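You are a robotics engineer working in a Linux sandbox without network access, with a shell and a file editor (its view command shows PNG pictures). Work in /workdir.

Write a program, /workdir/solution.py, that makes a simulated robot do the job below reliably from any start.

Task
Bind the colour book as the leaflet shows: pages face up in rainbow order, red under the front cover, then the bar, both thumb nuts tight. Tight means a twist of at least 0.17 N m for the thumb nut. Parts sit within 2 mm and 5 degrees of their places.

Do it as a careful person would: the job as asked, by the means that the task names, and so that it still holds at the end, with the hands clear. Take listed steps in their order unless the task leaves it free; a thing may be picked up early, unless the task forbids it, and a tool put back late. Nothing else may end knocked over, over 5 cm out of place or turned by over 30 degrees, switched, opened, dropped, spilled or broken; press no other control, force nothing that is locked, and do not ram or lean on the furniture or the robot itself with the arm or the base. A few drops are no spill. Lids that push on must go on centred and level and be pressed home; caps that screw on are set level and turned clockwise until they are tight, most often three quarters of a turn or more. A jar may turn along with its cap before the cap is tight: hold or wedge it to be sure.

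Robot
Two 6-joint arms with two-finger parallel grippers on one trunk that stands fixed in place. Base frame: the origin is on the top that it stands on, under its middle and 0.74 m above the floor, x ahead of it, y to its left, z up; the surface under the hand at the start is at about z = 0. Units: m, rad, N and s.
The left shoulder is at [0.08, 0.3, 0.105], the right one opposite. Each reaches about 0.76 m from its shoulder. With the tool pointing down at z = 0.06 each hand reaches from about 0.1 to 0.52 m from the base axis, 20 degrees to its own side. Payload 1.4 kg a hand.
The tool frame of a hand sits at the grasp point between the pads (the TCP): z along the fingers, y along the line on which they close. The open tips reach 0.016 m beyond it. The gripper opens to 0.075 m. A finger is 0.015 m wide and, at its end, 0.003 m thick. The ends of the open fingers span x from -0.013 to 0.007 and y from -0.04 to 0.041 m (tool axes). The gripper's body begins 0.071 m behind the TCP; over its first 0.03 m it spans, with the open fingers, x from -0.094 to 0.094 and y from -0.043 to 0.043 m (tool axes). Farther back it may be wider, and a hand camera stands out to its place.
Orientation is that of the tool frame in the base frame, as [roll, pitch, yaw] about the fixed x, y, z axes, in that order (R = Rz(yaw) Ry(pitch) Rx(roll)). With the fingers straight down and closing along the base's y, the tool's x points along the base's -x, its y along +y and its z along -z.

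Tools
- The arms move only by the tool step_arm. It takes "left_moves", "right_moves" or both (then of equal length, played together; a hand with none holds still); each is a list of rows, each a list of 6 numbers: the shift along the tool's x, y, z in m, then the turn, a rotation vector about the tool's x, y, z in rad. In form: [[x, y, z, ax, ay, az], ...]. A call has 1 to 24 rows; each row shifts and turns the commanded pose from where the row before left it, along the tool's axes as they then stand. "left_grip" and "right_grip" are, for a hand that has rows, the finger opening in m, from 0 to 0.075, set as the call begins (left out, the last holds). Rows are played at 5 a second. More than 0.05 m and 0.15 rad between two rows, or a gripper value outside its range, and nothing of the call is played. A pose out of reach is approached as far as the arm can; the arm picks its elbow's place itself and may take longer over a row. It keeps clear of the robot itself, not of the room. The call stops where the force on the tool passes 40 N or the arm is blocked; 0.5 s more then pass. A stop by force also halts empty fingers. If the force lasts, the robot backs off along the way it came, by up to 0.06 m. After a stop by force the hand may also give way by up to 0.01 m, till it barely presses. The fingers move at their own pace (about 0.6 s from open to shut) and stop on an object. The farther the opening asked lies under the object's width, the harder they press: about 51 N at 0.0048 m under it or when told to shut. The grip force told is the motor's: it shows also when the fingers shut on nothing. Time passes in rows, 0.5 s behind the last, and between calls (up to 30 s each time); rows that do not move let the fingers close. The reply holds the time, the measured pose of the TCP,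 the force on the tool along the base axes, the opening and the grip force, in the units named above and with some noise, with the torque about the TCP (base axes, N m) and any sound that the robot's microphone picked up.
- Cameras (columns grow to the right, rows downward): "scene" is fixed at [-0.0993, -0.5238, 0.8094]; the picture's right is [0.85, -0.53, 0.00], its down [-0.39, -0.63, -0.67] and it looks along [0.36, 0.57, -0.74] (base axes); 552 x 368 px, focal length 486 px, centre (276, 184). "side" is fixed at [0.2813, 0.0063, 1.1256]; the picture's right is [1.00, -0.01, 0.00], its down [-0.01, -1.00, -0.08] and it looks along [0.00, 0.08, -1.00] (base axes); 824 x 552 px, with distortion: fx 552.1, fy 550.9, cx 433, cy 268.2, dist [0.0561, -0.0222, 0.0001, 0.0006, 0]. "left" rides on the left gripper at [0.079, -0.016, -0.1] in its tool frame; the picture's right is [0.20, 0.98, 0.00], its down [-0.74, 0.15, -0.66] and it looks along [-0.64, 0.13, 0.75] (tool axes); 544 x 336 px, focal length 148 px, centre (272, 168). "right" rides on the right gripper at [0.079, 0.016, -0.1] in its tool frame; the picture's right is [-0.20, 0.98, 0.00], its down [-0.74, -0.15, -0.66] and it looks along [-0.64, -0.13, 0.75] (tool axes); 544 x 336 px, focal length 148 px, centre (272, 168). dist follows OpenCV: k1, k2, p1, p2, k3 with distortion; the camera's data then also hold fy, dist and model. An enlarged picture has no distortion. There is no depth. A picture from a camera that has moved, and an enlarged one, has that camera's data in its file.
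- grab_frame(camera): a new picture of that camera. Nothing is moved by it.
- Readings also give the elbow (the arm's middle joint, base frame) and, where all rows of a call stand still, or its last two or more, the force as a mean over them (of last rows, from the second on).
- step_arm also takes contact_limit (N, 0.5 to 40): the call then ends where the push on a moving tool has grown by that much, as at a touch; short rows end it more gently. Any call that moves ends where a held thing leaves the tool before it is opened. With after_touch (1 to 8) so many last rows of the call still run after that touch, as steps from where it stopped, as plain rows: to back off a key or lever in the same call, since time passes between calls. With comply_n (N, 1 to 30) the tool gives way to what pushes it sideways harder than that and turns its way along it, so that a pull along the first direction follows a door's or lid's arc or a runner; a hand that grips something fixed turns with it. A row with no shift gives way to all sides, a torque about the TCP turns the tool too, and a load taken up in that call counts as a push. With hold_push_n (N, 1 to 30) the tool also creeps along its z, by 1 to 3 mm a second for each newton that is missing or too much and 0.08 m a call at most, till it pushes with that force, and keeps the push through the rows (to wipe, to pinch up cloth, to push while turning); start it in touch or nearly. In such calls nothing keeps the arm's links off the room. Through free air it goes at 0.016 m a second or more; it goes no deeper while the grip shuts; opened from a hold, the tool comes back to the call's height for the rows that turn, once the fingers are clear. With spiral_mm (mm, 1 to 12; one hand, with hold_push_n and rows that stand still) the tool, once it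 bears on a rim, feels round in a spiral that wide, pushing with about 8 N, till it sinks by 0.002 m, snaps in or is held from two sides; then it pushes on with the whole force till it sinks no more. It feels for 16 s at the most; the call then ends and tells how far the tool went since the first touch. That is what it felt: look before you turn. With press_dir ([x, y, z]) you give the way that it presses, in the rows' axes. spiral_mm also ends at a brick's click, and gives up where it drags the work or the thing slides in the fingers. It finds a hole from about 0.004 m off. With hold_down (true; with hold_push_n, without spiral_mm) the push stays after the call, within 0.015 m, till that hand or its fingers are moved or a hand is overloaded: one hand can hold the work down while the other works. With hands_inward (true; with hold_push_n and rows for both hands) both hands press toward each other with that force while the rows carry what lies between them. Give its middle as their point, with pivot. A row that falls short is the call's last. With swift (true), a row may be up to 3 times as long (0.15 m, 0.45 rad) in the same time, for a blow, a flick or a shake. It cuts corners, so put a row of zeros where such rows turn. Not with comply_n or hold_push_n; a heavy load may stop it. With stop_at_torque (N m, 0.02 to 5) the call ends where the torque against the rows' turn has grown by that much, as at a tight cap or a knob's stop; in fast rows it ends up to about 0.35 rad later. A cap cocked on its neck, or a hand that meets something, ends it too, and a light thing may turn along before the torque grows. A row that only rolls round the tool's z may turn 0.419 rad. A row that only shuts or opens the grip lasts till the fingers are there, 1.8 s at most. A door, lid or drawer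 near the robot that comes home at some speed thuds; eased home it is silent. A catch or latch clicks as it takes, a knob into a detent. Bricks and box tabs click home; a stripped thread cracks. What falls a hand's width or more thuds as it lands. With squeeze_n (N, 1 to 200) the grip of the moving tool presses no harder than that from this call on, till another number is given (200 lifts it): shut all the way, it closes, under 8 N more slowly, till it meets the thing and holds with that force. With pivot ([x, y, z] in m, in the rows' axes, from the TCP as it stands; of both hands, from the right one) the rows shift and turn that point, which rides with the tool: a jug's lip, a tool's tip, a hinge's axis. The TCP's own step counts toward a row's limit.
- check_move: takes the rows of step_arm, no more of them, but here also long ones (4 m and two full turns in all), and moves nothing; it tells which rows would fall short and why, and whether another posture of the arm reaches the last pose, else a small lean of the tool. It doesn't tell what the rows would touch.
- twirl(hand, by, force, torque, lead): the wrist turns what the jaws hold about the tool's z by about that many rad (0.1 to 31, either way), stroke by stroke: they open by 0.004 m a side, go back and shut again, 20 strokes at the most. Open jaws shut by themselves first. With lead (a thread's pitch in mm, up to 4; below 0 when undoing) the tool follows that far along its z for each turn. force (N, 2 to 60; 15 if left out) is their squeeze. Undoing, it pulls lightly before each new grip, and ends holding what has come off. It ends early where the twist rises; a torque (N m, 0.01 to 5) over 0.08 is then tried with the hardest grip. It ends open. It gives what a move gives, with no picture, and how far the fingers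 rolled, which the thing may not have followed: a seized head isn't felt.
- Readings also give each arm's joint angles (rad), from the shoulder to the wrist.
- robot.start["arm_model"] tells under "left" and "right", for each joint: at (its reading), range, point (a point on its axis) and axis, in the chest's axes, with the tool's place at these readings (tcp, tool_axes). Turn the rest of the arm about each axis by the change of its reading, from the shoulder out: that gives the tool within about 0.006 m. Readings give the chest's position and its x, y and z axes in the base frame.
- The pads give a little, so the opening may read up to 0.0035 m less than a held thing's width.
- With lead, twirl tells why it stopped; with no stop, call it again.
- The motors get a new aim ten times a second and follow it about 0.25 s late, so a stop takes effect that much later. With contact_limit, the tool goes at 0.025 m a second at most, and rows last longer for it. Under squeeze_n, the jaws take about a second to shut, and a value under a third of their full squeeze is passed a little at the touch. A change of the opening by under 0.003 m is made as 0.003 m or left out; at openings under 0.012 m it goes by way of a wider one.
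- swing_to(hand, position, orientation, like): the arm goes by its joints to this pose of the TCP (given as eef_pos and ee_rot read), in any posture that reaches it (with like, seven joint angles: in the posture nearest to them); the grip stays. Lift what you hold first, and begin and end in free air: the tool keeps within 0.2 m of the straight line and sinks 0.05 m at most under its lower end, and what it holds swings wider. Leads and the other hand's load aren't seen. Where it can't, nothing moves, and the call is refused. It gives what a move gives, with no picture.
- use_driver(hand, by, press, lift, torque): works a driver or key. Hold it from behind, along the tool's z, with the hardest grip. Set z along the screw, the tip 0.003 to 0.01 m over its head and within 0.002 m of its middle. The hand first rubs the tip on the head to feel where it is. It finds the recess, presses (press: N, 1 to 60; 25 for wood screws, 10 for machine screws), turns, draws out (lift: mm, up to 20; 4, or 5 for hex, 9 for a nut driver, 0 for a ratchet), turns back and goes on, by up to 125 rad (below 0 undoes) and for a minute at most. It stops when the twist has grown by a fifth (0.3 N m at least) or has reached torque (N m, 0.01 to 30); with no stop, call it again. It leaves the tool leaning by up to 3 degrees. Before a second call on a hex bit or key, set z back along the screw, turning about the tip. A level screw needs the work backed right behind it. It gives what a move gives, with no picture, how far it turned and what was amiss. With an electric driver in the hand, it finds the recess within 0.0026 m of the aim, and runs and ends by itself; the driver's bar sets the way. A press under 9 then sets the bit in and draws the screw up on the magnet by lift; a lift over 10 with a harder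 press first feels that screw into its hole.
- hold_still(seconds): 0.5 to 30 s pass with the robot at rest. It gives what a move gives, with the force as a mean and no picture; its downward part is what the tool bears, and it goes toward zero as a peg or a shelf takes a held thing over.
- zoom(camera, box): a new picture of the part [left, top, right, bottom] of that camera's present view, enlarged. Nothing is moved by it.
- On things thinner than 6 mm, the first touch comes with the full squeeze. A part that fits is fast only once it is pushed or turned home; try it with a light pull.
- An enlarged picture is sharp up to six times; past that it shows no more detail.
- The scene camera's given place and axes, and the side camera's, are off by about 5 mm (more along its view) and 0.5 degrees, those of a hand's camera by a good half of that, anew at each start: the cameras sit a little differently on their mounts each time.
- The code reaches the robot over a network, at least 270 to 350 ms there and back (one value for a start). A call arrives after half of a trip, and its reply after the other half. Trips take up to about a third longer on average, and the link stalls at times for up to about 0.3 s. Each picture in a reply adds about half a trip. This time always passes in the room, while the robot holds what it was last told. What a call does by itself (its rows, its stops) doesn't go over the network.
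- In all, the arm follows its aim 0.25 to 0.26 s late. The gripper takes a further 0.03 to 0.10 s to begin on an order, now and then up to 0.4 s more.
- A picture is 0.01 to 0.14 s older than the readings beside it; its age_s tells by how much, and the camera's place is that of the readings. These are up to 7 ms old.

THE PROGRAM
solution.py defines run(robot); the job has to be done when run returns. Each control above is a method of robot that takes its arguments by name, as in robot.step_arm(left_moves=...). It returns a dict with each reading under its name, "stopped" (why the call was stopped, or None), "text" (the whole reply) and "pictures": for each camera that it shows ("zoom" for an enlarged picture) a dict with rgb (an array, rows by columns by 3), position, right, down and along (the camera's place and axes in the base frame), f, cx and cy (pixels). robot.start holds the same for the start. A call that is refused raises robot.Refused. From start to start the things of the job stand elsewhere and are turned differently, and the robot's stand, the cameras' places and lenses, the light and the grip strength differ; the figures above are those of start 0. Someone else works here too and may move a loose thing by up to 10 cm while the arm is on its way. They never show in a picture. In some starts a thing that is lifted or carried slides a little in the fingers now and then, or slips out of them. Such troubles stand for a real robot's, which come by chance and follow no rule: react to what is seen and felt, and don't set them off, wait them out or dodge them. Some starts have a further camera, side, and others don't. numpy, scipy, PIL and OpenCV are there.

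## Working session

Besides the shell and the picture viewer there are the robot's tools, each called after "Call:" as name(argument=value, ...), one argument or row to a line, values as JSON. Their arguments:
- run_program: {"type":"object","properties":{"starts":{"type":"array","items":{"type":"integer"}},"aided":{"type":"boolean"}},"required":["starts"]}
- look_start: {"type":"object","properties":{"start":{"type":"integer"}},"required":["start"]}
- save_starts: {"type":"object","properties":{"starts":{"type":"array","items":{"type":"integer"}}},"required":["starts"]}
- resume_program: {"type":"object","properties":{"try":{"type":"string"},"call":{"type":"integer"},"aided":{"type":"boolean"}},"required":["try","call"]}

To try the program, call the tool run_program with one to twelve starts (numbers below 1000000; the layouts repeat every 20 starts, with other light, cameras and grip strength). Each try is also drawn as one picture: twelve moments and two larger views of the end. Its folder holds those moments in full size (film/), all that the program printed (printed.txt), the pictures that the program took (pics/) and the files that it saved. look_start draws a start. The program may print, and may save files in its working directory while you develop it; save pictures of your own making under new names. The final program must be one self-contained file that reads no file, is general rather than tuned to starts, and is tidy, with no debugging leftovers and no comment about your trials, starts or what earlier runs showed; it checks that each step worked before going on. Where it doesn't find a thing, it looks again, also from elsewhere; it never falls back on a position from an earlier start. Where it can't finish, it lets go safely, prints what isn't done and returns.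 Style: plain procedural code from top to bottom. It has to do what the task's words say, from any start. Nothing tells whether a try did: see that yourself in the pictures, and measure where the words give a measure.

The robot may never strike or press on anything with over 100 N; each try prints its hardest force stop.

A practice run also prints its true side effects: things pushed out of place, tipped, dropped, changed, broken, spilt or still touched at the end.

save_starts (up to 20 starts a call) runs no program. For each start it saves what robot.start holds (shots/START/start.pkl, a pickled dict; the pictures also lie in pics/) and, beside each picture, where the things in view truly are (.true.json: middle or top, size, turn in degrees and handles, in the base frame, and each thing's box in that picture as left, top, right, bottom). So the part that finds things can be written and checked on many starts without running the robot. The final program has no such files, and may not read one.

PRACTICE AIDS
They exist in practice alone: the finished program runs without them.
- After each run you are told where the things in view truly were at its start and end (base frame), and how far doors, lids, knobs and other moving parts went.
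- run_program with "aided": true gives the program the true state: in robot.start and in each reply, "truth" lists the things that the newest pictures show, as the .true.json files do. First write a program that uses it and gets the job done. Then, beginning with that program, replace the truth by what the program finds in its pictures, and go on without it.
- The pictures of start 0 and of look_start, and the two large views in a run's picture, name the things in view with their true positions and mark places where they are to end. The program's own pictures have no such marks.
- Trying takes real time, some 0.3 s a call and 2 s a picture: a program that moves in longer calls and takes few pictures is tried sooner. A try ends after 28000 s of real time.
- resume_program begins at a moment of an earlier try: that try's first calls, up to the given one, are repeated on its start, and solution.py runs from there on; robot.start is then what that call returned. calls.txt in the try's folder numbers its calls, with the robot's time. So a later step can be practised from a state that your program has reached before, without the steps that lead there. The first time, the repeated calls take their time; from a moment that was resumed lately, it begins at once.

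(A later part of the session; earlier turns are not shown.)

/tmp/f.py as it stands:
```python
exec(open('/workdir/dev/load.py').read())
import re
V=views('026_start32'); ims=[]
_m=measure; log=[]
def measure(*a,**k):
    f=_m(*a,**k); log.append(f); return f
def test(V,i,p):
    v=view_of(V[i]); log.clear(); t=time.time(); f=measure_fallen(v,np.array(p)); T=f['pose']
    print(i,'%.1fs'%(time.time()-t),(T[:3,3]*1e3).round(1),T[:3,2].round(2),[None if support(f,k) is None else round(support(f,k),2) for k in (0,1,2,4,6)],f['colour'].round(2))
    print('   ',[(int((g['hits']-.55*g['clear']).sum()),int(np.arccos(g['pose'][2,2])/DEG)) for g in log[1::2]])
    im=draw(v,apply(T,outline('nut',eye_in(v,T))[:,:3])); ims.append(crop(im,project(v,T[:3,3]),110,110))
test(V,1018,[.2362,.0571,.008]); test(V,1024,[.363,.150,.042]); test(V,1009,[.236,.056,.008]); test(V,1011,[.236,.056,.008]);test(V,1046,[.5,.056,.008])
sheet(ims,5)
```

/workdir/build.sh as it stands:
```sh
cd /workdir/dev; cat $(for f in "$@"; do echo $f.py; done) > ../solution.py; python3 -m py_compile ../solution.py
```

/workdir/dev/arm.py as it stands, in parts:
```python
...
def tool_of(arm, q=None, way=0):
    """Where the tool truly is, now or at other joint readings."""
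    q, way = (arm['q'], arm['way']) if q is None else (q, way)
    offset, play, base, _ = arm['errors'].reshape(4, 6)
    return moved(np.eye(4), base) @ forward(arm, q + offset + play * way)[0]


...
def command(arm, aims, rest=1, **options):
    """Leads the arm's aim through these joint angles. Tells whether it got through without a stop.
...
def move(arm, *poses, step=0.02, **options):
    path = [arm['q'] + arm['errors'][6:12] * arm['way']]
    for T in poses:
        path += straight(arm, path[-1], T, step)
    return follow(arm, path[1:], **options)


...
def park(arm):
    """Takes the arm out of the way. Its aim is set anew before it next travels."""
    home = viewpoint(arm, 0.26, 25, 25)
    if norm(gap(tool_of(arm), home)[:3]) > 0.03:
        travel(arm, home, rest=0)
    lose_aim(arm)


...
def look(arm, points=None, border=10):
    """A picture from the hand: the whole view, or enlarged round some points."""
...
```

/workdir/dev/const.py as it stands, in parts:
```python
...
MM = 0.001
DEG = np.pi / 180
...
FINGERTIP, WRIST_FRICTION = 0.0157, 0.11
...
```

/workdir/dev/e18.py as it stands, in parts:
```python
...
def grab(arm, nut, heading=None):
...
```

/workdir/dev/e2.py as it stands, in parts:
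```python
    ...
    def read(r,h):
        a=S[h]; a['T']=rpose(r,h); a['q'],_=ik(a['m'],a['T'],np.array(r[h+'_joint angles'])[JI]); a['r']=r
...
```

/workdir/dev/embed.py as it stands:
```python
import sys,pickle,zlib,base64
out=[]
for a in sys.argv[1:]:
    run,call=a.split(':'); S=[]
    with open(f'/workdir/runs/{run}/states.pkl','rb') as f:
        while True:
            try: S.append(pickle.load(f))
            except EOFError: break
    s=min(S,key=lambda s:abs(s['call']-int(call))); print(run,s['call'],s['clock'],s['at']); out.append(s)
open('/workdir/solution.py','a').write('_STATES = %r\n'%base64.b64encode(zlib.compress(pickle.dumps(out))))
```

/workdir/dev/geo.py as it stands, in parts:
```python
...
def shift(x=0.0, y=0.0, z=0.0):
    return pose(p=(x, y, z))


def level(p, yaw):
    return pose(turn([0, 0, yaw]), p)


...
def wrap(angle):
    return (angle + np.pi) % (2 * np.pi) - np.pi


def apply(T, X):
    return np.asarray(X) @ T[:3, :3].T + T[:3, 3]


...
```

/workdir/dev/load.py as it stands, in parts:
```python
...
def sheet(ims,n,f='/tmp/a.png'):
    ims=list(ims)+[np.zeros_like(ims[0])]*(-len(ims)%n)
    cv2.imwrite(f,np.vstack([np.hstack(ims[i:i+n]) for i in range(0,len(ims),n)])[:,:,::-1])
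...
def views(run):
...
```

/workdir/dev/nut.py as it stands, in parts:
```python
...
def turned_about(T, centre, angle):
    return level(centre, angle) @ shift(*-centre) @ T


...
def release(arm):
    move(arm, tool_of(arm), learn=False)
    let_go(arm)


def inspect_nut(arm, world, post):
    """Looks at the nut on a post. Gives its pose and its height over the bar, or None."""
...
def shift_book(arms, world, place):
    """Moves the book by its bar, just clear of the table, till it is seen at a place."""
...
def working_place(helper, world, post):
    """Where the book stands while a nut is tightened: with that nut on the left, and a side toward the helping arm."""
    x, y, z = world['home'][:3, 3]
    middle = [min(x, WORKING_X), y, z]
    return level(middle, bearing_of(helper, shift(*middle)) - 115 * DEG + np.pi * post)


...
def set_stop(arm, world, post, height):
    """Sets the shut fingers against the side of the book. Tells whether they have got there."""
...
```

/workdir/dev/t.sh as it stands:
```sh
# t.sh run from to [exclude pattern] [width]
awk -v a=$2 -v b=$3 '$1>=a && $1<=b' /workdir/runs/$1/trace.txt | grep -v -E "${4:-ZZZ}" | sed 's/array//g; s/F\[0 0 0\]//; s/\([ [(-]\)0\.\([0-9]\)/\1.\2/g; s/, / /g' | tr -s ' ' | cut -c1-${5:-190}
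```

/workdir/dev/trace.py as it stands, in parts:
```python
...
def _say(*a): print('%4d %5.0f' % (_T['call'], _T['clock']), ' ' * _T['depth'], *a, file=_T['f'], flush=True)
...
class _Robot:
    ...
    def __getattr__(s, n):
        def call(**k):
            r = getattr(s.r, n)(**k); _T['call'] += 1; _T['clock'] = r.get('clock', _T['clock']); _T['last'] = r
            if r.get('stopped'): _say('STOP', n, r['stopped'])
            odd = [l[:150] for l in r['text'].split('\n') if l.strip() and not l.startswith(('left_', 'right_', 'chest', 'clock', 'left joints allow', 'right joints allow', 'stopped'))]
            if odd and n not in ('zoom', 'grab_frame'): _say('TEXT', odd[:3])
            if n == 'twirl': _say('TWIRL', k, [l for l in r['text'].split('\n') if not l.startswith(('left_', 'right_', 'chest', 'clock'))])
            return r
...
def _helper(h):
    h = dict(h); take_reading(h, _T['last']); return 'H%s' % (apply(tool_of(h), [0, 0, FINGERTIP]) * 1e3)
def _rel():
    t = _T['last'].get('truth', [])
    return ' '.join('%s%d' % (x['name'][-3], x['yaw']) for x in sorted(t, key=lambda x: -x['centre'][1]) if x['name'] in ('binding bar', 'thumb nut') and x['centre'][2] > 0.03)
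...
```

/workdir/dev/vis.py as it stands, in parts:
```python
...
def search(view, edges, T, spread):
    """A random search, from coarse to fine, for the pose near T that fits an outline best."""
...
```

```bash
cd /workdir && cat > dev/tt.py <<'EOF'
import sys,re
run=sys.argv[1]; a=int(sys.argv[2]) if len(sys.argv)>2 else 0; every=int(sys.argv[3]) if len(sys.argv)>3 else 2
on=False; row=[]
for l in open(f'/workdir/runs/{run}/trace.txt'):
    w=l.split()
    if '> tighten' in l: on=True
    if not on or not w or not w[0].isdigit() or int(w[0])<a: 
        if w and not w[0].isdigit(): print(l.rstrip()[:150])
        continue
    if w[2]=='turn_nut':
        m=re.search(r'raw (\S+) w(\S+) \(.*t(\S+)\) ?(.*?) ?H(.*)',l)
        if not m: continue
        t=[int(x[1:]) for x in m[4].split()]
        row.append((m[1][1:]+('' if float(m[2])<22.9 else '*'), '%d/%d'%((t[0]-t[1]+180)%360-180,t[1]) if len(t)>1 else '', m[5], 180-float(m[3]))); continue
    if row:
        print('   ',' '.join(r[0] for r in row),'| rel/bar',row[0][1],row[-1][1],'H',row[0][2],row[-1][2],'t%.1f'%row[-1][3]); row=[]
    if re.search('< shift_book|set_stop =|tightening_stroke|< turn_till|< tighten|STOP|TEXT|= False|= None.*book|book_by_bar += None|> find',l) and 'set_aim' not in l: print(' '.join(w)[:110])
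    if w[2]=='plan_shift': 
        p=re.findall(r'\((\S+) (\S+) \S+ y(\S+) t(\S+)\)',l)
        print(w[0],w[1],'  shift',w[4][1:],*( ['lean %.0f'%(180-float(p[0][3])),p[1][:3],p[-1][:3]] if p else []))
EOF
python3 dev/tt.py 045_start45 | tr -d "'"
```

```text
1070 1944   shift L lean 0 (292.5, 19.8, -114.6) (290.0, -5.0, -62.9)
1079 1966   shift R lean 0 (289.9, -4.7, -63.5) (290.0, -5.0, -62.9)
1084 1979 < shift_book = True
    .28 | rel/bar 52/-62 52/-62 H [291.6 -56.8   8.9] [291.6 -56.8   8.9] t1.2
    .51 | rel/bar 48/-63 48/-63 H [290.  -56.    8.1] [290.  -56.    8.1] t1.1
    .38 | rel/bar 43/-64 43/-64 H [289.1 -55.7   8.3] [289.1 -55.7   8.3] t1.6
    .43 | rel/bar 38/-65 38/-65 H [288.2 -55.5   8.3] [288.2 -55.5   8.3] t0.8
    .40 | rel/bar 34/-67 34/-67 H [287.  -55.    8.2] [287.  -55.    8.2] t1.0
    .46 | rel/bar 29/-68 29/-68 H [285.8 -54.8   8. ] [285.8 -54.8   8. ] t0.7
1110 2025 tightening_stroke = True past 40
1117 2035 < turn_till_tight = True
1122 2050   shift R lean 0 (292.8, -3.7, -68.6) (290.0, -5.0, -62.9)
1124 2053 < shift_book = True
    .40* | rel/bar 27/-70 27/-70 H [285.5 -52.9  10. ] [285.5 -52.9  10. ] t1.6
    .44* | rel/bar 25/-73 25/-73 H [282.4 -53.    8.3] [282.4 -53.    8.3] t1.5
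1144 2091 tightening_stroke = True past 53
1151 2101 < turn_till_tight = True
1156 2115   shift R lean 0 (294.2, -2.4, -73.7) (290.0, -5.0, -62.9)
1165 2136   shift R lean 0 (291.7, -3.4, -63.5) (290.0, -5.0, -62.9)
1167 2138 < shift_book = True
1171 2150 STOP step_arm stopped in row 9 (right hand): the force on the tool passed its limit at 42 N (the rea
1171 2150 TEXT [stops so far: 1, the hardest at 42 N]
1171 2150 move R (265.9 -78.5 18.0 y138.9 t130.0) = False (array([ -2.7, -2.8, -4.6, -10. , 24.4, -1.7]), arra
1173 2153 TEXT [stops so far: 1, the hardest at 42 N]
1174 2154 TEXT [stops so far: 1, the hardest at 42 N]
1175 2159 TEXT [stops so far: 1, the hardest at 42 N]
1178 2163 TEXT [stops so far: 1, the hardest at 42 N]
1179 2165 TEXT [stops so far: 1, the hardest at 42 N]
1180 2167 TEXT [stops so far: 1, the hardest at 42 N]
1181 2169 TEXT [stops so far: 1, the hardest at 42 N]
1183 2172 TEXT [stops so far: 1, the hardest at 42 N]
    .24* | rel/bar 20/-66 20/-66 H [282.4 -65.6   4.6] [282.4 -65.6   4.6] t1.6
1184 2174 TEXT [stops so far: 1, the hardest at 42 N]
    .22* | rel/bar 13/-66 13/-66 H [282.4 -65.6   4.7] [282.4 -65.6   4.7] t1.5
1185 2175 TEXT [stops so far: 1, the hardest at 42 N]
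    .23* | rel/bar 7/-66 7/-66 H [282.4 -65.6   4.7] [282.4 -65.6   4.7] t1.5
1186 2177 TEXT [stops so far: 1, the hardest at 42 N]
    .21* | rel/bar 0/-66 0/-66 H [282.4 -65.6   4.7] [282.4 -65.6   4.7] t1.5
1187 2179 TEXT [stops so far: 1, the hardest at 42 N]
    .26* | rel/bar -7/-66 -7/-66 H [282.5 -65.6   4.7] [282.5 -65.6   4.7] t1.6
1188 2181 TEXT [stops so far: 1, the hardest at 42 N]
    .23* | rel/bar -12/-67 -12/-67 H [282.5 -65.6   4.7] [282.5 -65.6   4.7] t1.4
1189 2183 TEXT [stops so far: 1, the hardest at 42 N]
    .23* | rel/bar -18/-67 -18/-67 H [282.4 -65.6   4.7] [282.4 -65.6   4.7] t1.2
1190 2185 TEXT [stops so far: 1, the hardest at 42 N]
    .30* | rel/bar -25/-67 -25/-67 H [282.5 -65.6   4.7] [282.5 -65.6   4.7] t1.3
1191 2187 TEXT [stops so far: 1, the hardest at 42 N]
    .28* | rel/bar -32/-67 -32/-67 H [282.5 -65.6   4.7] [282.5 -65.6   4.7] t1.4
1192 2189 TEXT [stops so far: 1, the hardest at 42 N]
    .26* | rel/bar -38/-67 -38/-67 H [282.5 -65.6   4.6] [282.5 -65.6   4.6] t1.1
1193 2191 TEXT [stops so far: 1, the hardest at 42 N]
    .21* | rel/bar -45/-67 -45/-67 H [282.5 -65.6   4.6] [282.5 -65.6   4.6] t1.1
1194 2193 TEXT [stops so far: 1, the hardest at 42 N]
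    .31* | rel/bar -52/-67 -52/-67 H [282.5 -65.6   4.6] [282.5 -65.6   4.6] t1.1
1195 2195 TEXT [stops so far: 1, the hardest at 42 N]
    .31* | rel/bar -58/-67 -58/-67 H [282.4 -65.7   4.6] [282.4 -65.7   4.6] t1.0
1196 2196 TEXT [stops so far: 1, the hardest at 42 N]
    .36* | rel/bar -65/-67 -65/-67 H [282.4 -65.7   4.6] [282.4 -65.7   4.6] t1.0
1197 2198 TEXT [stops so far: 1, the hardest at 42 N]
    .37* | rel/bar -70/-68 -70/-68 H [282.4 -65.6   4.6] [282.4 -65.6   4.6] t1.2
1198 2200 TEXT [stops so far: 1, the hardest at 42 N]
    .44* | rel/bar -77/-68 -77/-68 H [282.3 -65.6   4.6] [282.3 -65.6   4.6] t0.9
1199 2202 TEXT [stops so far: 1, the hardest at 42 N]
    .39* | rel/bar -83/-68 -83/-68 H [282.3 -65.6   4.6] [282.3 -65.6   4.6] t1.1
1200 2204 TEXT [stops so far: 1, the hardest at 42 N]
    .42* | rel/bar -90/-68 -90/-68 H [282.2 -65.6   4.5] [282.2 -65.6   4.5] t1.0
1200 2204 tightening_stroke = False past 173
1201 2206 TEXT [stops so far: 1, the hardest at 42 N]
1202 2208 TEXT [stops so far: 1, the hardest at 42 N]
1203 2210 TEXT [stops so far: 1, the hardest at 42 N]
1204 2211 TEXT [stops so far: 1, the hardest at 42 N]
1205 2215 TEXT [stops so far: 1, the hardest at 42 N]
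1208 2219 TEXT [stops so far: 1, the hardest at 42 N]
1209 2222 TEXT [stops so far: 1, the hardest at 42 N]
1210 2224 TEXT [stops so far: 1, the hardest at 42 N]
1212 2226 TEXT [stops so far: 1, the hardest at 42 N]
    .20* | rel/bar -90/-68 -90/-68 H [282.2 -65.5   4.6] [282.2 -65.5   4.6] t1.3
1213 2228 TEXT [stops so far: 1, the hardest at 42 N]
    .03 | rel/bar -90/-68 -90/-68 H [282.2 -65.5   4.6] [282.2 -65.5   4.6] t1.1
1214 2230 TEXT [stops so far: 1, the hardest at 42 N]
    .22 | rel/bar -91/-68 -91/-68 H [282.2 -65.5   4.6] [282.2 -65.5   4.6] t1.3
1215 2232 TEXT [stops so far: 1, the hardest at 42 N]
    .40 | rel/bar -95/-68 -95/-68 H [282.2 -65.5   4.6] [282.2 -65.5   4.6] t1.3
1216 2234 TEXT [stops so far: 1, the hardest at 42 N]
    .39 | rel/bar -100/-69 -100/-69 H [281.8 -65.3   4.6] [281.8 -65.3   4.6] t0.9
1217 2236 TEXT [stops so far: 1, the hardest at 42 N]
    .48 | rel/bar -105/-70 -105/-70 H [281.7 -65.    4.7] [281.7 -65.    4.7] t1.0
1218 2238 TEXT [stops so far: 1, the hardest at 42 N]
    .49 | rel/bar -110/-71 -110/-71 H [281.3 -65.1   4.6] [281.3 -65.1   4.6] t0.7
1219 2240 TEXT [stops so far: 1, the hardest at 42 N]
    .51 | rel/bar -117/-71 -117/-71 H [281.1 -65.    4.6] [281.1 -65.    4.6] t0.9
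1220 2242 TEXT [stops so far: 1, the hardest at 42 N]
1221 2243 TEXT [stops so far: 1, the hardest at 42 N]
1222 2244 TEXT [stops so far: 1, the hardest at 42 N]
    .75 | rel/bar -117/-74 -117/-74 H [278.  -64.4   4.1] [278.  -64.4   4.1] t0.5
1223 2244 tightening_stroke = True past 232
1224 2246 TEXT [stops so far: 1, the hardest at 42 N]
1225 2248 TEXT [stops so far: 1, the hardest at 42 N]
1226 2250 TEXT [stops so far: 1, the hardest at 42 N]
1227 2251 TEXT [stops so far: 1, the hardest at 42 N]
1228 2254 TEXT [stops so far: 1, the hardest at 42 N]
1230 2254 < turn_till_tight = True
1231 2259 TEXT [stops so far: 1, the hardest at 42 N]
1232 2261 TEXT [stops so far: 1, the hardest at 42 N]
1233 2263 TEXT [stops so far: 1, the hardest at 42 N]
1234 2264 TEXT [stops so far: 1, the hardest at 42 N]
1235 2268 TEXT [stops so far: 1, the hardest at 42 N]
1235 2268 < tighten = True
1235 2268   shift R lean 0 (289.8, -8.2, -75.0) (290.0, -5.0, 117.1)
1236 2271 TEXT [stops so far: 1, the hardest at 42 N]
1238 2274 TEXT [stops so far: 1, the hardest at 42 N]
1239 2277 TEXT [stops so far: 1, the hardest at 42 N]
1240 2283 TEXT [stops so far: 1, the hardest at 42 N]
1241 2285 TEXT [stops so far: 1, the hardest at 42 N]
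1242 2287 TEXT [stops so far: 1, the hardest at 42 N]
1243 2289 TEXT [stops so far: 1, the hardest at 42 N]
1244 2290 TEXT [stops so far: 1, the hardest at 42 N]
1245 2292 TEXT [stops so far: 1, the hardest at 42 N]
1245 2292   shift R lean 0 (287.9, -3.5, 117.7) (290.0, -5.0, 117.1)
1246 2297 TEXT [stops so far: 1, the hardest at 42 N]
1247 2300 TEXT [stops so far: 1, the hardest at 42 N]
1248 2300 < shift_book = True
1249 2304 TEXT [stops so far: 1, the hardest at 42 N]
1250 2308 TEXT [stops so far: 1, the hardest at 42 N]
1252 2312 TEXT [stops so far: 1, the hardest at 42 N]
1254 2315 TEXT [stops so far: 1, the hardest at 42 N]
1255 2316 TEXT [stops so far: 1, the hardest at 42 N]
1256 2322 TEXT [stops so far: 1, the hardest at 42 N]
1257 2326 TEXT [stops so far: 1, the hardest at 42 N]
1260 2333 TEXT [stops so far: 1, the hardest at 42 N]
1261 2337 TEXT [stops so far: 1, the hardest at 42 N]
1262 2340 TEXT [stops so far: 1, the hardest at 42 N]
1263 2342 TEXT [stops so far: 1, the hardest at 42 N]
1265 2344 TEXT [stops so far: 1, the hardest at 42 N]
    .11* | rel/bar -31/117 -31/117 H [286.3 -63.5   4.8] [286.3 -63.5   4.8] t1.6
1266 2346 TEXT [stops so far: 1, the hardest at 42 N]
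    .09* | rel/bar -38/117 -38/117 H [286.3 -63.5   4.7] [286.3 -63.5   4.7] t1.5
1267 2348 TEXT [stops so far: 1, the hardest at 42 N]
    .13* | rel/bar -44/117 -44/117 H [286.3 -63.5   4.8] [286.3 -63.5   4.8] t1.6
1268 2350 TEXT [stops so far: 1, the hardest at 42 N]
    .09* | rel/bar -51/117 -51/117 H [286.3 -63.5   4.8] [286.3 -63.5   4.8] t1.5
1269 2352 TEXT [stops so far: 1, the hardest at 42 N]
    .10* | rel/bar -58/117 -58/117 H [286.3 -63.5   4.8] [286.3 -63.5   4.8] t1.3
1270 2354 TEXT [stops so far: 1, the hardest at 42 N]
    .17* | rel/bar -64/117 -64/117 H [286.3 -63.4   4.8] [286.3 -63.4   4.8] t1.5
1271 2356 TEXT [stops so far: 1, the hardest at 42 N]
    .14* | rel/bar -71/117 -71/117 H [286.3 -63.4   4.7] [286.3 -63.4   4.7] t1.3
1272 2358 TEXT [stops so far: 1, the hardest at 42 N]
    .15* | rel/bar -78/117 -78/117 H [286.3 -63.4   4.7] [286.3 -63.4   4.7] t1.3
1273 2360 TEXT [stops so far: 1, the hardest at 42 N]
    .19* | rel/bar -85/117 -85/117 H [286.3 -63.4   4.7] [286.3 -63.4   4.7] t1.4
1274 2361 TEXT [stops so far: 1, the hardest at 42 N]
    .18* | rel/bar -91/117 -91/117 H [286.3 -63.4   4.7] [286.3 -63.4   4.7] t1.2
1275 2363 TEXT [stops so far: 1, the hardest at 42 N]
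    .18* | rel/bar -98/117 -98/117 H [286.3 -63.4   4.7] [286.3 -63.4   4.7] t1.3
1276 2365 TEXT [stops so far: 1, the hardest at 42 N]
    .18* | rel/bar -105/117 -105/117 H [286.3 -63.4   4.7] [286.3 -63.4   4.7] t1.1
1277 2367 TEXT [stops so far: 1, the hardest at 42 N]
    .23* | rel/bar -111/117 -111/117 H [286.2 -63.5   4.6] [286.2 -63.5   4.6] t1.1
1278 2369 TEXT [stops so far: 1, the hardest at 42 N]
    .23* | rel/bar -118/117 -118/117 H [286.2 -63.6   4.6] [286.2 -63.6   4.6] t1.0
1279 2371 TEXT [stops so far: 1, the hardest at 42 N]
    .25* | rel/bar -124/116 -124/116 H [286.2 -63.6   4.5] [286.2 -63.6   4.5] t0.9
1280 2373 TEXT [stops so far: 1, the hardest at 42 N]
    .26* | rel/bar -131/116 -131/116 H [286.2 -63.6   4.5] [286.2 -63.6   4.5] t1.2
1281 2375 TEXT [stops so far: 1, the hardest at 42 N]
    .35* | rel/bar -137/116 -137/116 H [286.2 -63.6   4.5] [286.2 -63.6   4.5] t1.1
1281 2375 tightening_stroke = False past 115
1282 2377 TEXT [stops so far: 1, the hardest at 42 N]
1283 2379 TEXT [stops so far: 1, the hardest at 42 N]
1284 2380 TEXT [stops so far: 1, the hardest at 42 N]
1285 2382 TEXT [stops so far: 1, the hardest at 42 N]
1286 2387 TEXT [stops so far: 1, the hardest at 42 N]
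1289 2394 TEXT [stops so far: 1, the hardest at 42 N]
1290 2398 TEXT [stops so far: 1, the hardest at 42 N]
1291 2400 TEXT [stops so far: 1, the hardest at 42 N]
1292 2402 TEXT [stops so far: 1, the hardest at 42 N]
1294 2405 TEXT [stops so far: 1, the hardest at 42 N]
    .13 | rel/bar -137/116 -137/116 H [286.4 -63.4   4.6] [286.4 -63.4   4.6] t1.5
1295 2407 TEXT [stops so far: 1, the hardest at 42 N]
    .42 | rel/bar -139/116 -139/116 H [286.  -63.7   4.3] [286.  -63.7   4.3] t1.5
1296 2408 TEXT [stops so far: 1, the hardest at 42 N]
    .29 | rel/bar -146/116 -146/116 H [285.9 -63.7   4.1] [285.9 -63.7   4.1] t1.4
1297 2410 TEXT [stops so far: 1, the hardest at 42 N]
    .33 | rel/bar -151/115 -151/115 H [285.9 -63.7   4.1] [285.9 -63.7   4.1] t1.5
1298 2412 TEXT [stops so far: 1, the hardest at 42 N]
    .26 | rel/bar -157/115 -157/115 H [285.8 -63.6   4.1] [285.8 -63.6   4.1] t1.3
1299 2414 TEXT [stops so far: 1, the hardest at 42 N]
    .31 | rel/bar -164/115 -164/115 H [285.6 -63.6   4.1] [285.6 -63.6   4.1] t1.3
1300 2416 TEXT [stops so far: 1, the hardest at 42 N]
    .39 | rel/bar -170/115 -170/115 H [285.4 -63.5   4.1] [285.4 -63.5   4.1] t1.3
1301 2418 TEXT [stops so far: 1, the hardest at 42 N]
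    .34 | rel/bar -177/115 -177/115 H [285.3 -63.6   4.2] [285.3 -63.6   4.2] t1.5
1302 2420 TEXT [stops so far: 1, the hardest at 42 N]
    .42 | rel/bar 178/114 178/114 H [285.  -63.4   4.2] [285.  -63.4   4.2] t1.5
1303 2422 TEXT [stops so far: 1, the hardest at 42 N]
    .39 | rel/bar 171/114 171/114 H [284.7 -63.4   4.2] [284.7 -63.4   4.2] t1.2
1304 2424 TEXT [stops so far: 1, the hardest at 42 N]
    .38 | rel/bar 165/114 165/114 H [284.3 -63.2   4.1] [284.3 -63.2   4.1] t1.4
1305 2426 TEXT [stops so far: 1, the hardest at 42 N]
    .48 | rel/bar 158/114 158/114 H [284.  -63.1   4.1] [284.  -63.1   4.1] t1.3
1306 2428 TEXT [stops so far: 1, the hardest at 42 N]
    .46 | rel/bar 153/113 153/113 H [283.5 -62.8   4. ] [283.5 -62.8   4. ] t1.3
1307 2430 TEXT [stops so far: 1, the hardest at 42 N]
    .50 | rel/bar 146/113 146/113 H [283.  -62.7   4. ] [283.  -62.7   4. ] t1.1
1308 2432 TEXT [stops so far: 1, the hardest at 42 N]
    .49 | rel/bar 141/112 141/112 H [282.4 -62.6   3.9] [282.4 -62.6   3.9] t1.2
1309 2434 TEXT [stops so far: 1, the hardest at 42 N]
1310 2435 TEXT [stops so far: 1, the hardest at 42 N]
1311 2436 TEXT [stops so far: 1, the hardest at 42 N]
    .57 | rel/bar 137/110 137/110 H [280.5 -61.8   4.1] [280.5 -61.8   4.1] t1.4
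1312 2436 tightening_stroke = True past 223
1313 2439 TEXT [stops so far: 1, the hardest at 42 N]
1314 2440 TEXT [stops so far: 1, the hardest at 42 N]
1315 2442 TEXT [stops so far: 1, the hardest at 42 N]
1316 2443 TEXT [stops so far: 1, the hardest at 42 N]
1317 2448 TEXT [stops so far: 1, the hardest at 42 N]
1319 2448 < turn_till_tight = True
1320 2455 TEXT [stops so far: 1, the hardest at 42 N]
1321 2459 TEXT [stops so far: 1, the hardest at 42 N]
1322 2461 TEXT [stops so far: 1, the hardest at 42 N]
1323 2463 TEXT [stops so far: 1, the hardest at 42 N]
1324 2464 TEXT [stops so far: 1, the hardest at 42 N]
1325 2469 TEXT [stops so far: 1, the hardest at 42 N]
1325 2469 < tighten = True
1325 2469   shift L lean 0 (288.9, -8.7, 109.1) (319.7, -5.9, -130.2)
1326 2472 TEXT [stops so far: 1, the hardest at 42 N]
1327 2474 TEXT [stops so far: 1, the hardest at 42 N]
1328 2478 TEXT [stops so far: 1, the hardest at 42 N]
1330 2481 TEXT [stops so far: 1, the hardest at 42 N]
1331 2483 TEXT [stops so far: 1, the hardest at 42 N]
1332 2486 TEXT [stops so far: 1, the hardest at 42 N]
1333 2492 TEXT [stops so far: 1, the hardest at 42 N]
1334 2493 TEXT [stops so far: 1, the hardest at 42 N]
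1335 2495 TEXT [stops so far: 1, the hardest at 42 N]
1336 2497 TEXT [stops so far: 1, the hardest at 42 N]
1337 2498 TEXT [stops so far: 1, the hardest at 42 N]
1338 2500 TEXT [stops so far: 1, the hardest at 42 N]
1338 2500   shift R lean 0 (318.2, -5.2, -130.9) (330.0, -5.0, -90.0)
1339 2504 TEXT [stops so far: 1, the hardest at 42 N]
1340 2505 TEXT [stops so far: 1, the hardest at 42 N]
1341 2509 TEXT [stops so far: 1, the hardest at 42 N]
1343 2512 TEXT [stops so far: 1, the hardest at 42 N]
1344 2515 TEXT [stops so far: 1, the hardest at 42 N]
1345 2520 TEXT [stops so far: 1, the hardest at 42 N]
1346 2521 TEXT [stops so far: 1, the hardest at 42 N]
1347 2523 TEXT [stops so far: 1, the hardest at 42 N]
1348 2525 TEXT [stops so far: 1, the hardest at 42 N]
1349 2526 TEXT [stops so far: 1, the hardest at 42 N]
1349 2526   shift R lean 0 (333.4, -3.4, -90.3) (330.0, -5.0, -90.0)
1350 2528 TEXT [stops so far: 1, the hardest at 42 N]
1351 2528 < shift_book = True
1352 2534 TEXT [stops so far: 1, the hardest at 42 N]
```

```bash
cd /workdir && sed -i "s/'right joints allow', 'stopped'))\]/'right joints allow', 'stopped', 'stops so far'))]/" dev/trace.py && sed -i "s/^    if '> tighten' in l: on=True/    if 'stops so far' in l: continue\n    if '> tighten' in l: on=True/" dev/tt.py; f=runs/045_start45/trace.txt; grep STOP $f | cut -c40-330; awk '/> set_stop/{p=1} p&&/book_by_bar|move|travel/{print} /< set_stop/{p=0}' $f | sed 's/array//g; s/book_by_bar//' | tr -s ' ' | grep -v "120.0 y" | cut -c1-125; cat > /tmp/v.py <<'EOF'
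exec(open('/workdir/dev/load.py').read())
V=views('045_start45')
ids=[i for i in sorted(V) if V[i]['hand']=='right' and V[i]['width']<0.005]
print(ids)
ims=[cv2.resize(cv2.imdecode(V[i]['jpg'],1),(400,247)) for i in [1089,1091,1172]+[min(j for j in V if j>k and V[j]['hand']=='left') for k in (1114,1207,1288)] if i in V]
sheet(ims,3)
EOF
python3 /tmp/v.py
```

```text
row 9 (right hand): the force on the tool passed its limit at 42 N (the readings are from after the stop); the commanded pose is now the measured one
1086 1988 travel R (267.1 -77.4 80.0 y141.4 t130.0) = True [-1.2 0.5 2.9 -2. -6. 3. ]
1087 1988 = (292.0 2.4 6.3 y-61.7 t0.0) 
1088 1991 move R (272.5 -72.4 20.4 y141.3 t130.0) = True (([-0.2, -0.4, -3.2, -6.8, 8.2, -5.1]), ([ 1.1, -1.3, 3.7]))
1089 1991 = (293.6 3.2 5.2 y-61.8 t0.0) 
1090 1994 move R (284.7 -66.0 19.3 y141.2 t130.0) = True (([-1.7, -1.1, -1.8, -2.5, -0.7, 9.7]), ([-7. , -1.1, 0.7]))
1126 2062 travel R (261.9 -71.8 80.0 y136.3 t130.0) = True [-0.2 0.4 2.7 2.5 -5.9 2.4]
1127 2062 = (294.4 5.2 6.0 y-66.9 t0.0) 
1128 2066 move R (268.3 -67.6 22.1 y136.1 t130.0) = True (([-1. , -0.9, -2.8, -3.8, 11. , -0.5]), ([-0.3, 0.2, 5.4]))
1129 2066 = (296.5 5.6 5.0 y-66.9 t0.0) 
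1130 2068 move R (281.4 -62.5 21.1 y136.1 t130.0) = True (([-1.6, -1.2, -2. , -7.1, 1.2, 4.4]), ([-7. , -1.2, -0.1]))
1169 2147 travel R (258.7 -83.6 80.0 y138.8 t130.0) = True [ 0.1 -0.1 0.7 3.8 -5.3 -1.9]
1170 2147 = (288.5 -4.5 6.0 y-64.1 t0.0) 
1171 2150 move R (265.9 -78.5 18.0 y138.9 t130.0) = False (([ -2.7, -2.8, -4.6, -10. , 24.4, -1.7]), ([ 3.7, 1.7, -4.3]))
1172 2150 = (291.3 -4.5 5.1 y-64.3 t0.0) 
1173 2153 move R (279.4 -73.2 17.2 y138.7 t130.0) = True (([-4.6, -1.5, -2.2, -7.9, 22.3, 10.3]), ([-6.6, -0.8, 1.2]))
1250 2308 travel R (261.8 -82.5 80.0 y140.5 t130.0) = True [ 1.1 -1. 2.3 2.5 -6.9 1.9]
1251 2308 = (290.4 -1.0 4.0 y117.4 t0.0) 
1252 2312 move R (269.8 -75.5 18.0 y140.4 t130.0) = True (([-0.1, -1.3, -3. , -1.8, 9.5, 1. ]), ([ 3. , -2.2, 3.8]))
1253 2312 = (291.6 -3.0 4.5 y117.4 t0.0) 
1254 2315 move R (281.6 -72.0 18.6 y140.4 t130.0) = True (([-3.3, -0.9, -4. , -2.8, 11.7, 4.3]), ([-7.5, -1.6, 0.3]))
[1087, 1089, 1127, 1129, 1170, 1172, 1251, 1253]
```

View /tmp/a.png

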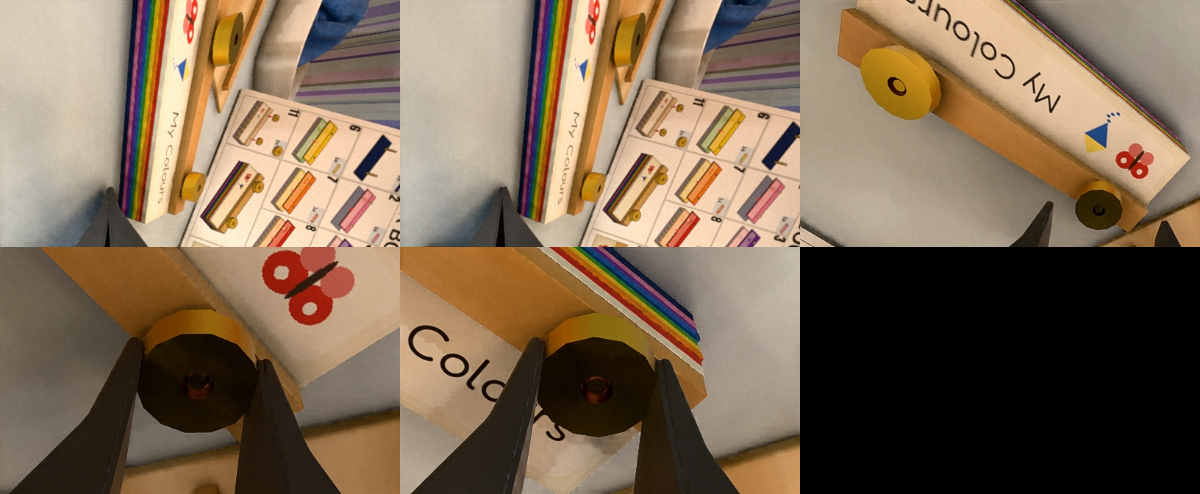

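```bash
cd /workdir && cat > dev/e19.py <<'EOF'

def experiment(arms, world):
    world['home'] = level([0.33, -0.005, world['book'][2, 3]], -90 * DEG)
    arm, helper = arms
    shift_book(arms, world, working_place(helper, world, 0)); park(arm)
    set_stop(helper, world, 0, 0.009)
    stop = tool_of(helper); z0 = apply(stop, [0, 0, FINGERTIP])[2]
    nut, _ = inspect_nut(arm, world, 0)
    grab(arm, nut)
    back = shift(*-0.008 * world['book'][:3, 1])
    for z in (13, 10, 7, 16, 19, 22, 25, 13, 10, 7, 5):
        T = shift(z=z * MM - z0) @ stop
        move(helper, back @ tool_of(helper), back @ shift(z=0.003) @ T, step=0.004, learn=False)
        move(helper, back @ T, T, step=0.003, learn=False)
        t = [int(x[1:]) for x in _rel().split()]; r0 = t[0] - t[1]; out = []
        for k in range(9):
            S['a'] += 0.07
            move(arm, turned_about(S['tool'], S['centre'], -S['a']), learn=False, push=5)
            r = arm['twist']; command(arm, []); r = (r + arm['twist']) / 2
            t = [int(x[1:]) for x in _rel().split()]; out.append('%d:%.2f' % (wrap((t[0] - t[1]) * DEG) / DEG, r))
            if r > 0.55 or abs(wrap((t[0] - t[1] - r0) * DEG)) > 6 * DEG: break
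        v = look(helper, apply(tool_of(helper), [[0, 0.02, 0.0157], [0, -0.02, 0.0157]]))
        _say('OVER', z, v['id'], _helper(helper), *out[-4:], 'bar', t[1])
        S['a'] -= 0.05 + 0.4 * r
        move(arm, turned_about(S['tool'], S['centre'], -S['a']), learn=False, push=0)
    release(arm)
EOF
sh build.sh const geo vis det arm seek hand nut trace e18 e19 && python3 dev/embed.py 036_start45:1070
```

```text
036_start45 1070 1942.8 ('tighten', 0)
```

Call:
resume_program(
  try="036_start45",
  call=1070,
  aided=true,
)

```text
start 45: the program ran to its end; ended at 2026 s after 39 calls; force stops 0; side effects: cb green is still touched; cb blue is still touched; cb nut0 is still touched; picture: runs/046_start45/film.png
truly, at the start (base frame, m): back cover middle [0.347, -0.005, 0.024], turned -90.0 degrees; pink page middle [0.364, 0.222, 0.016], turned -1.0 degrees; purple page middle [0.39, -0.411, 0.016], turned 0.0 degrees; blue page middle [0.39, -0.159, 0.016], turned 0.0 degrees; green page middle [0.366, 0.39, 0.016], turned -1.0 degrees; yellow page middle [0.362, 0.138, 0.016], turned -1.0 degrees; orange page middle [0.39, -0.327, 0.016], turned 0.0 degrees; red page middle [0.365, 0.306, 0.016], turned -1.0 degrees; front cover middle [0.39, -0.243, 0.016], turned 0.0 degrees; binding bar middle [0.239, 0.216, 0.01], turned -91.0 degrees; thumb nut middle [0.265, -0.175, 0.012], turned 180.0 degrees; thumb nut middle [0.249, -0.254, 0.012], turned -29.0 degrees; right page board middle [0.35, -0.285, 0.007], turned -90.0 degrees; left page board middle [0.324, 0.265, 0.007], turned -91.0 degrees; blue t-shirt middle [0.611, 0.389, 0.036], its own corners (two of the hem, then the upper outer ends) [[0.532, 0.385, 0.005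], [0.604, 0.393, 0.005], [0.66, 0.291, 0.005], [0.556, 0.466, 0.005]], the middle of its top edge [0.695, 0.367, 0.009], 21% lying open; washing basket middle [0.608, 0.38, 0.03], turned -90.0 degrees
truly, at the end (base frame, m): back cover middle [0.3, 0.002, 0.024], turned -65.0 degrees; pink page middle [0.3, 0.001, 0.006], turned -64.0 degrees; purple page middle [0.3, 0.001, 0.009], turned -65.0 degrees; blue page middle [0.3, 0.001, 0.012], turned -64.0 degrees; green page middle [0.299, 0.001, 0.015], turned -64.0 degrees; yellow page middle [0.3, 0.001, 0.018], turned -64.0 degrees; orange page middle [0.3, 0.001, 0.021], turned -64.0 degrees; red page middle [0.299, 0.002, 0.024], turned -64.0 degrees; front cover middle [0.299, 0.002, 0.028], turned -64.0 degrees; binding bar middle [0.315, 0.01, 0.034], turned -65.0 degrees; thumb nut middle [0.296, 0.053, 0.044], turned -21.0 degrees; thumb nut middle [0.337, -0.034, 0.044], turned -89.0 degrees; left page board middle [0.325, 0.268, 0.007], turned -91.0 degrees; right page board middle [0.35, -0.285, 0.007], turned -90.0 degrees; colour book leaflet middle [0.602, -0.028, 0.133], turned -87.0 degrees
y", line 2101, in experiment
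    _say('OVER', z, v['id'], _helper(helper), *out[-4:], 'bar', t[1])
                             ~~~~~~~^^^^^^^^
  File "solution.py", line 1994, in _helper
    h = dict(h); take_reading(h, _T['last']); return 'H%s' % (apply(tool_of(h), [0, 0, FINGERTIP]) * 1e3)
                 ~~~~~~~~~~~~^^^^^^^^^^^^^^^
  File "solution.py", line 599, in take_reading
    arm['read'] = pose(Rotation.from_euler('xyz', reply[hand + '_ee_rot']).as_matrix(), reply[hand + '_eef_pos'])
                                                  ~~~~~^^^^^^^^^^^^^^^^^^
KeyError: 'right_ee_rot'
```

```bash
cd /workdir && sh dev/t.sh 046_start45 0 9999 ZZZ 400 | grep -E "OVER|TEXT|STOP" | cut -d' ' -f4- | cut -c1-170; cat > /tmp/v.py <<'EOF'
exec(open('/workdir/dev/load.py').read())
V=views('046_start45')
ids=[int(l.split()[4]) for l in open('/workdir/runs/046_start45/trace.txt') if 'OVER' in l and 'grab' not in l]
ims=[np.rot90(cv2.resize(cv2.imdecode(V[i]['jpg'],1),(300,185)),1) for i in ids]
sheet(ims,6)
EOF
python3 /tmp/v.py
```

```text
grab 11.0Traceback (most recent call last):
  File "/tmp/v.py", line 3, in <module>
    ids=[int(l.split()[4]) for l in open('/workdir/runs/046_start45/trace.txt') if 'OVER' in l and 'grab' not in l]
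         ~~~^^^^^^^^^^^^^^
ValueError: invalid literal for int() with base 10: '*out[-4:],'
```

View /tmp/a.png

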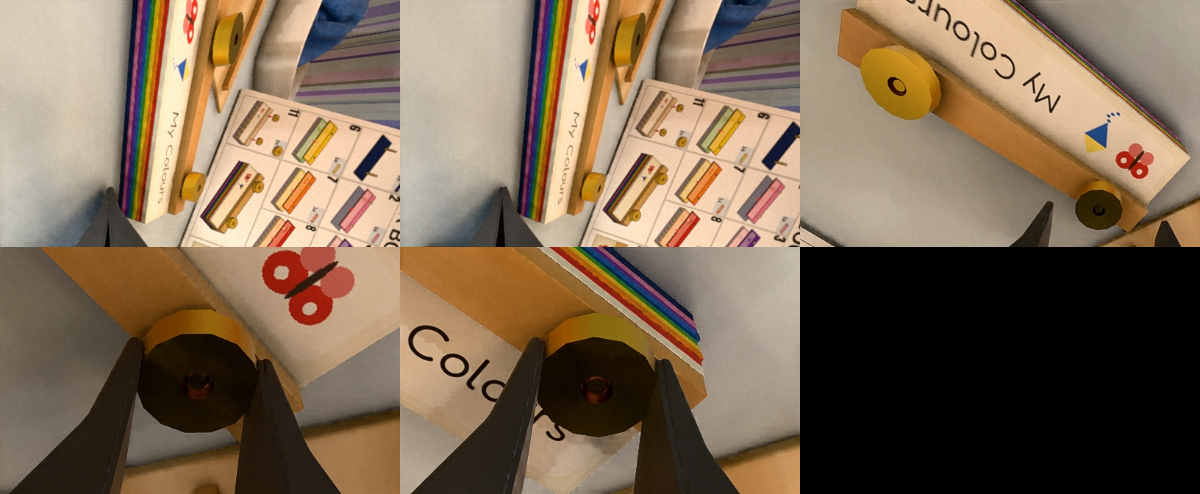

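```bash
cd /workdir && ls && ls dev && cat build.sh && wc -l dev/const.py dev/geo.py dev/vis.py dev/det.py dev/arm.py dev/seek.py dev/hand.py dev/nut.py dev/trace.py
```

```text
__pycache__
build.sh
dev
mont.py
pics
runs
shots
solution.py
start0
arm.py
cal1.py
cal2.py
col.pkl
const.py
const_036.txt
det.py
e1.py
e10.py
e11.py
e12.py
e13.py
e14.py
e15.py
e16.py
e17.py
e18.py
e19.py
e2.py
e3.py
e4.py
e5.py
e6.py
e7.py
e8.py
e9.py
ed.py
embed.py
err.py
geo.py
hand.py
kin.py
l1.py
l2.py
l3.py
l4.py
load.py
lows.py
lows2.py
mkstate.py
n1.py
nut.py
nut_hold036.txt
nut_pre035.txt
nuts.py
old026
old029
p1.py
p2.py
seek.py
show.sh
sol_026.txt
sol_029.txt
stat.py
t.sh
trace.py
tt.py
vis.py
vis0.py
cd /workdir/dev; cat $(for f in "$@"; do echo $f.py; done) > ../solution.py; python3 -m py_compile ../solution.py
   76 dev/const.py
   61 dev/geo.py
  251 dev/vis.py
  117 dev/det.py
  371 dev/arm.py
  205 dev/seek.py
  439 dev/hand.py
  405 dev/nut.py
  113 dev/trace.py
 2038 total
```

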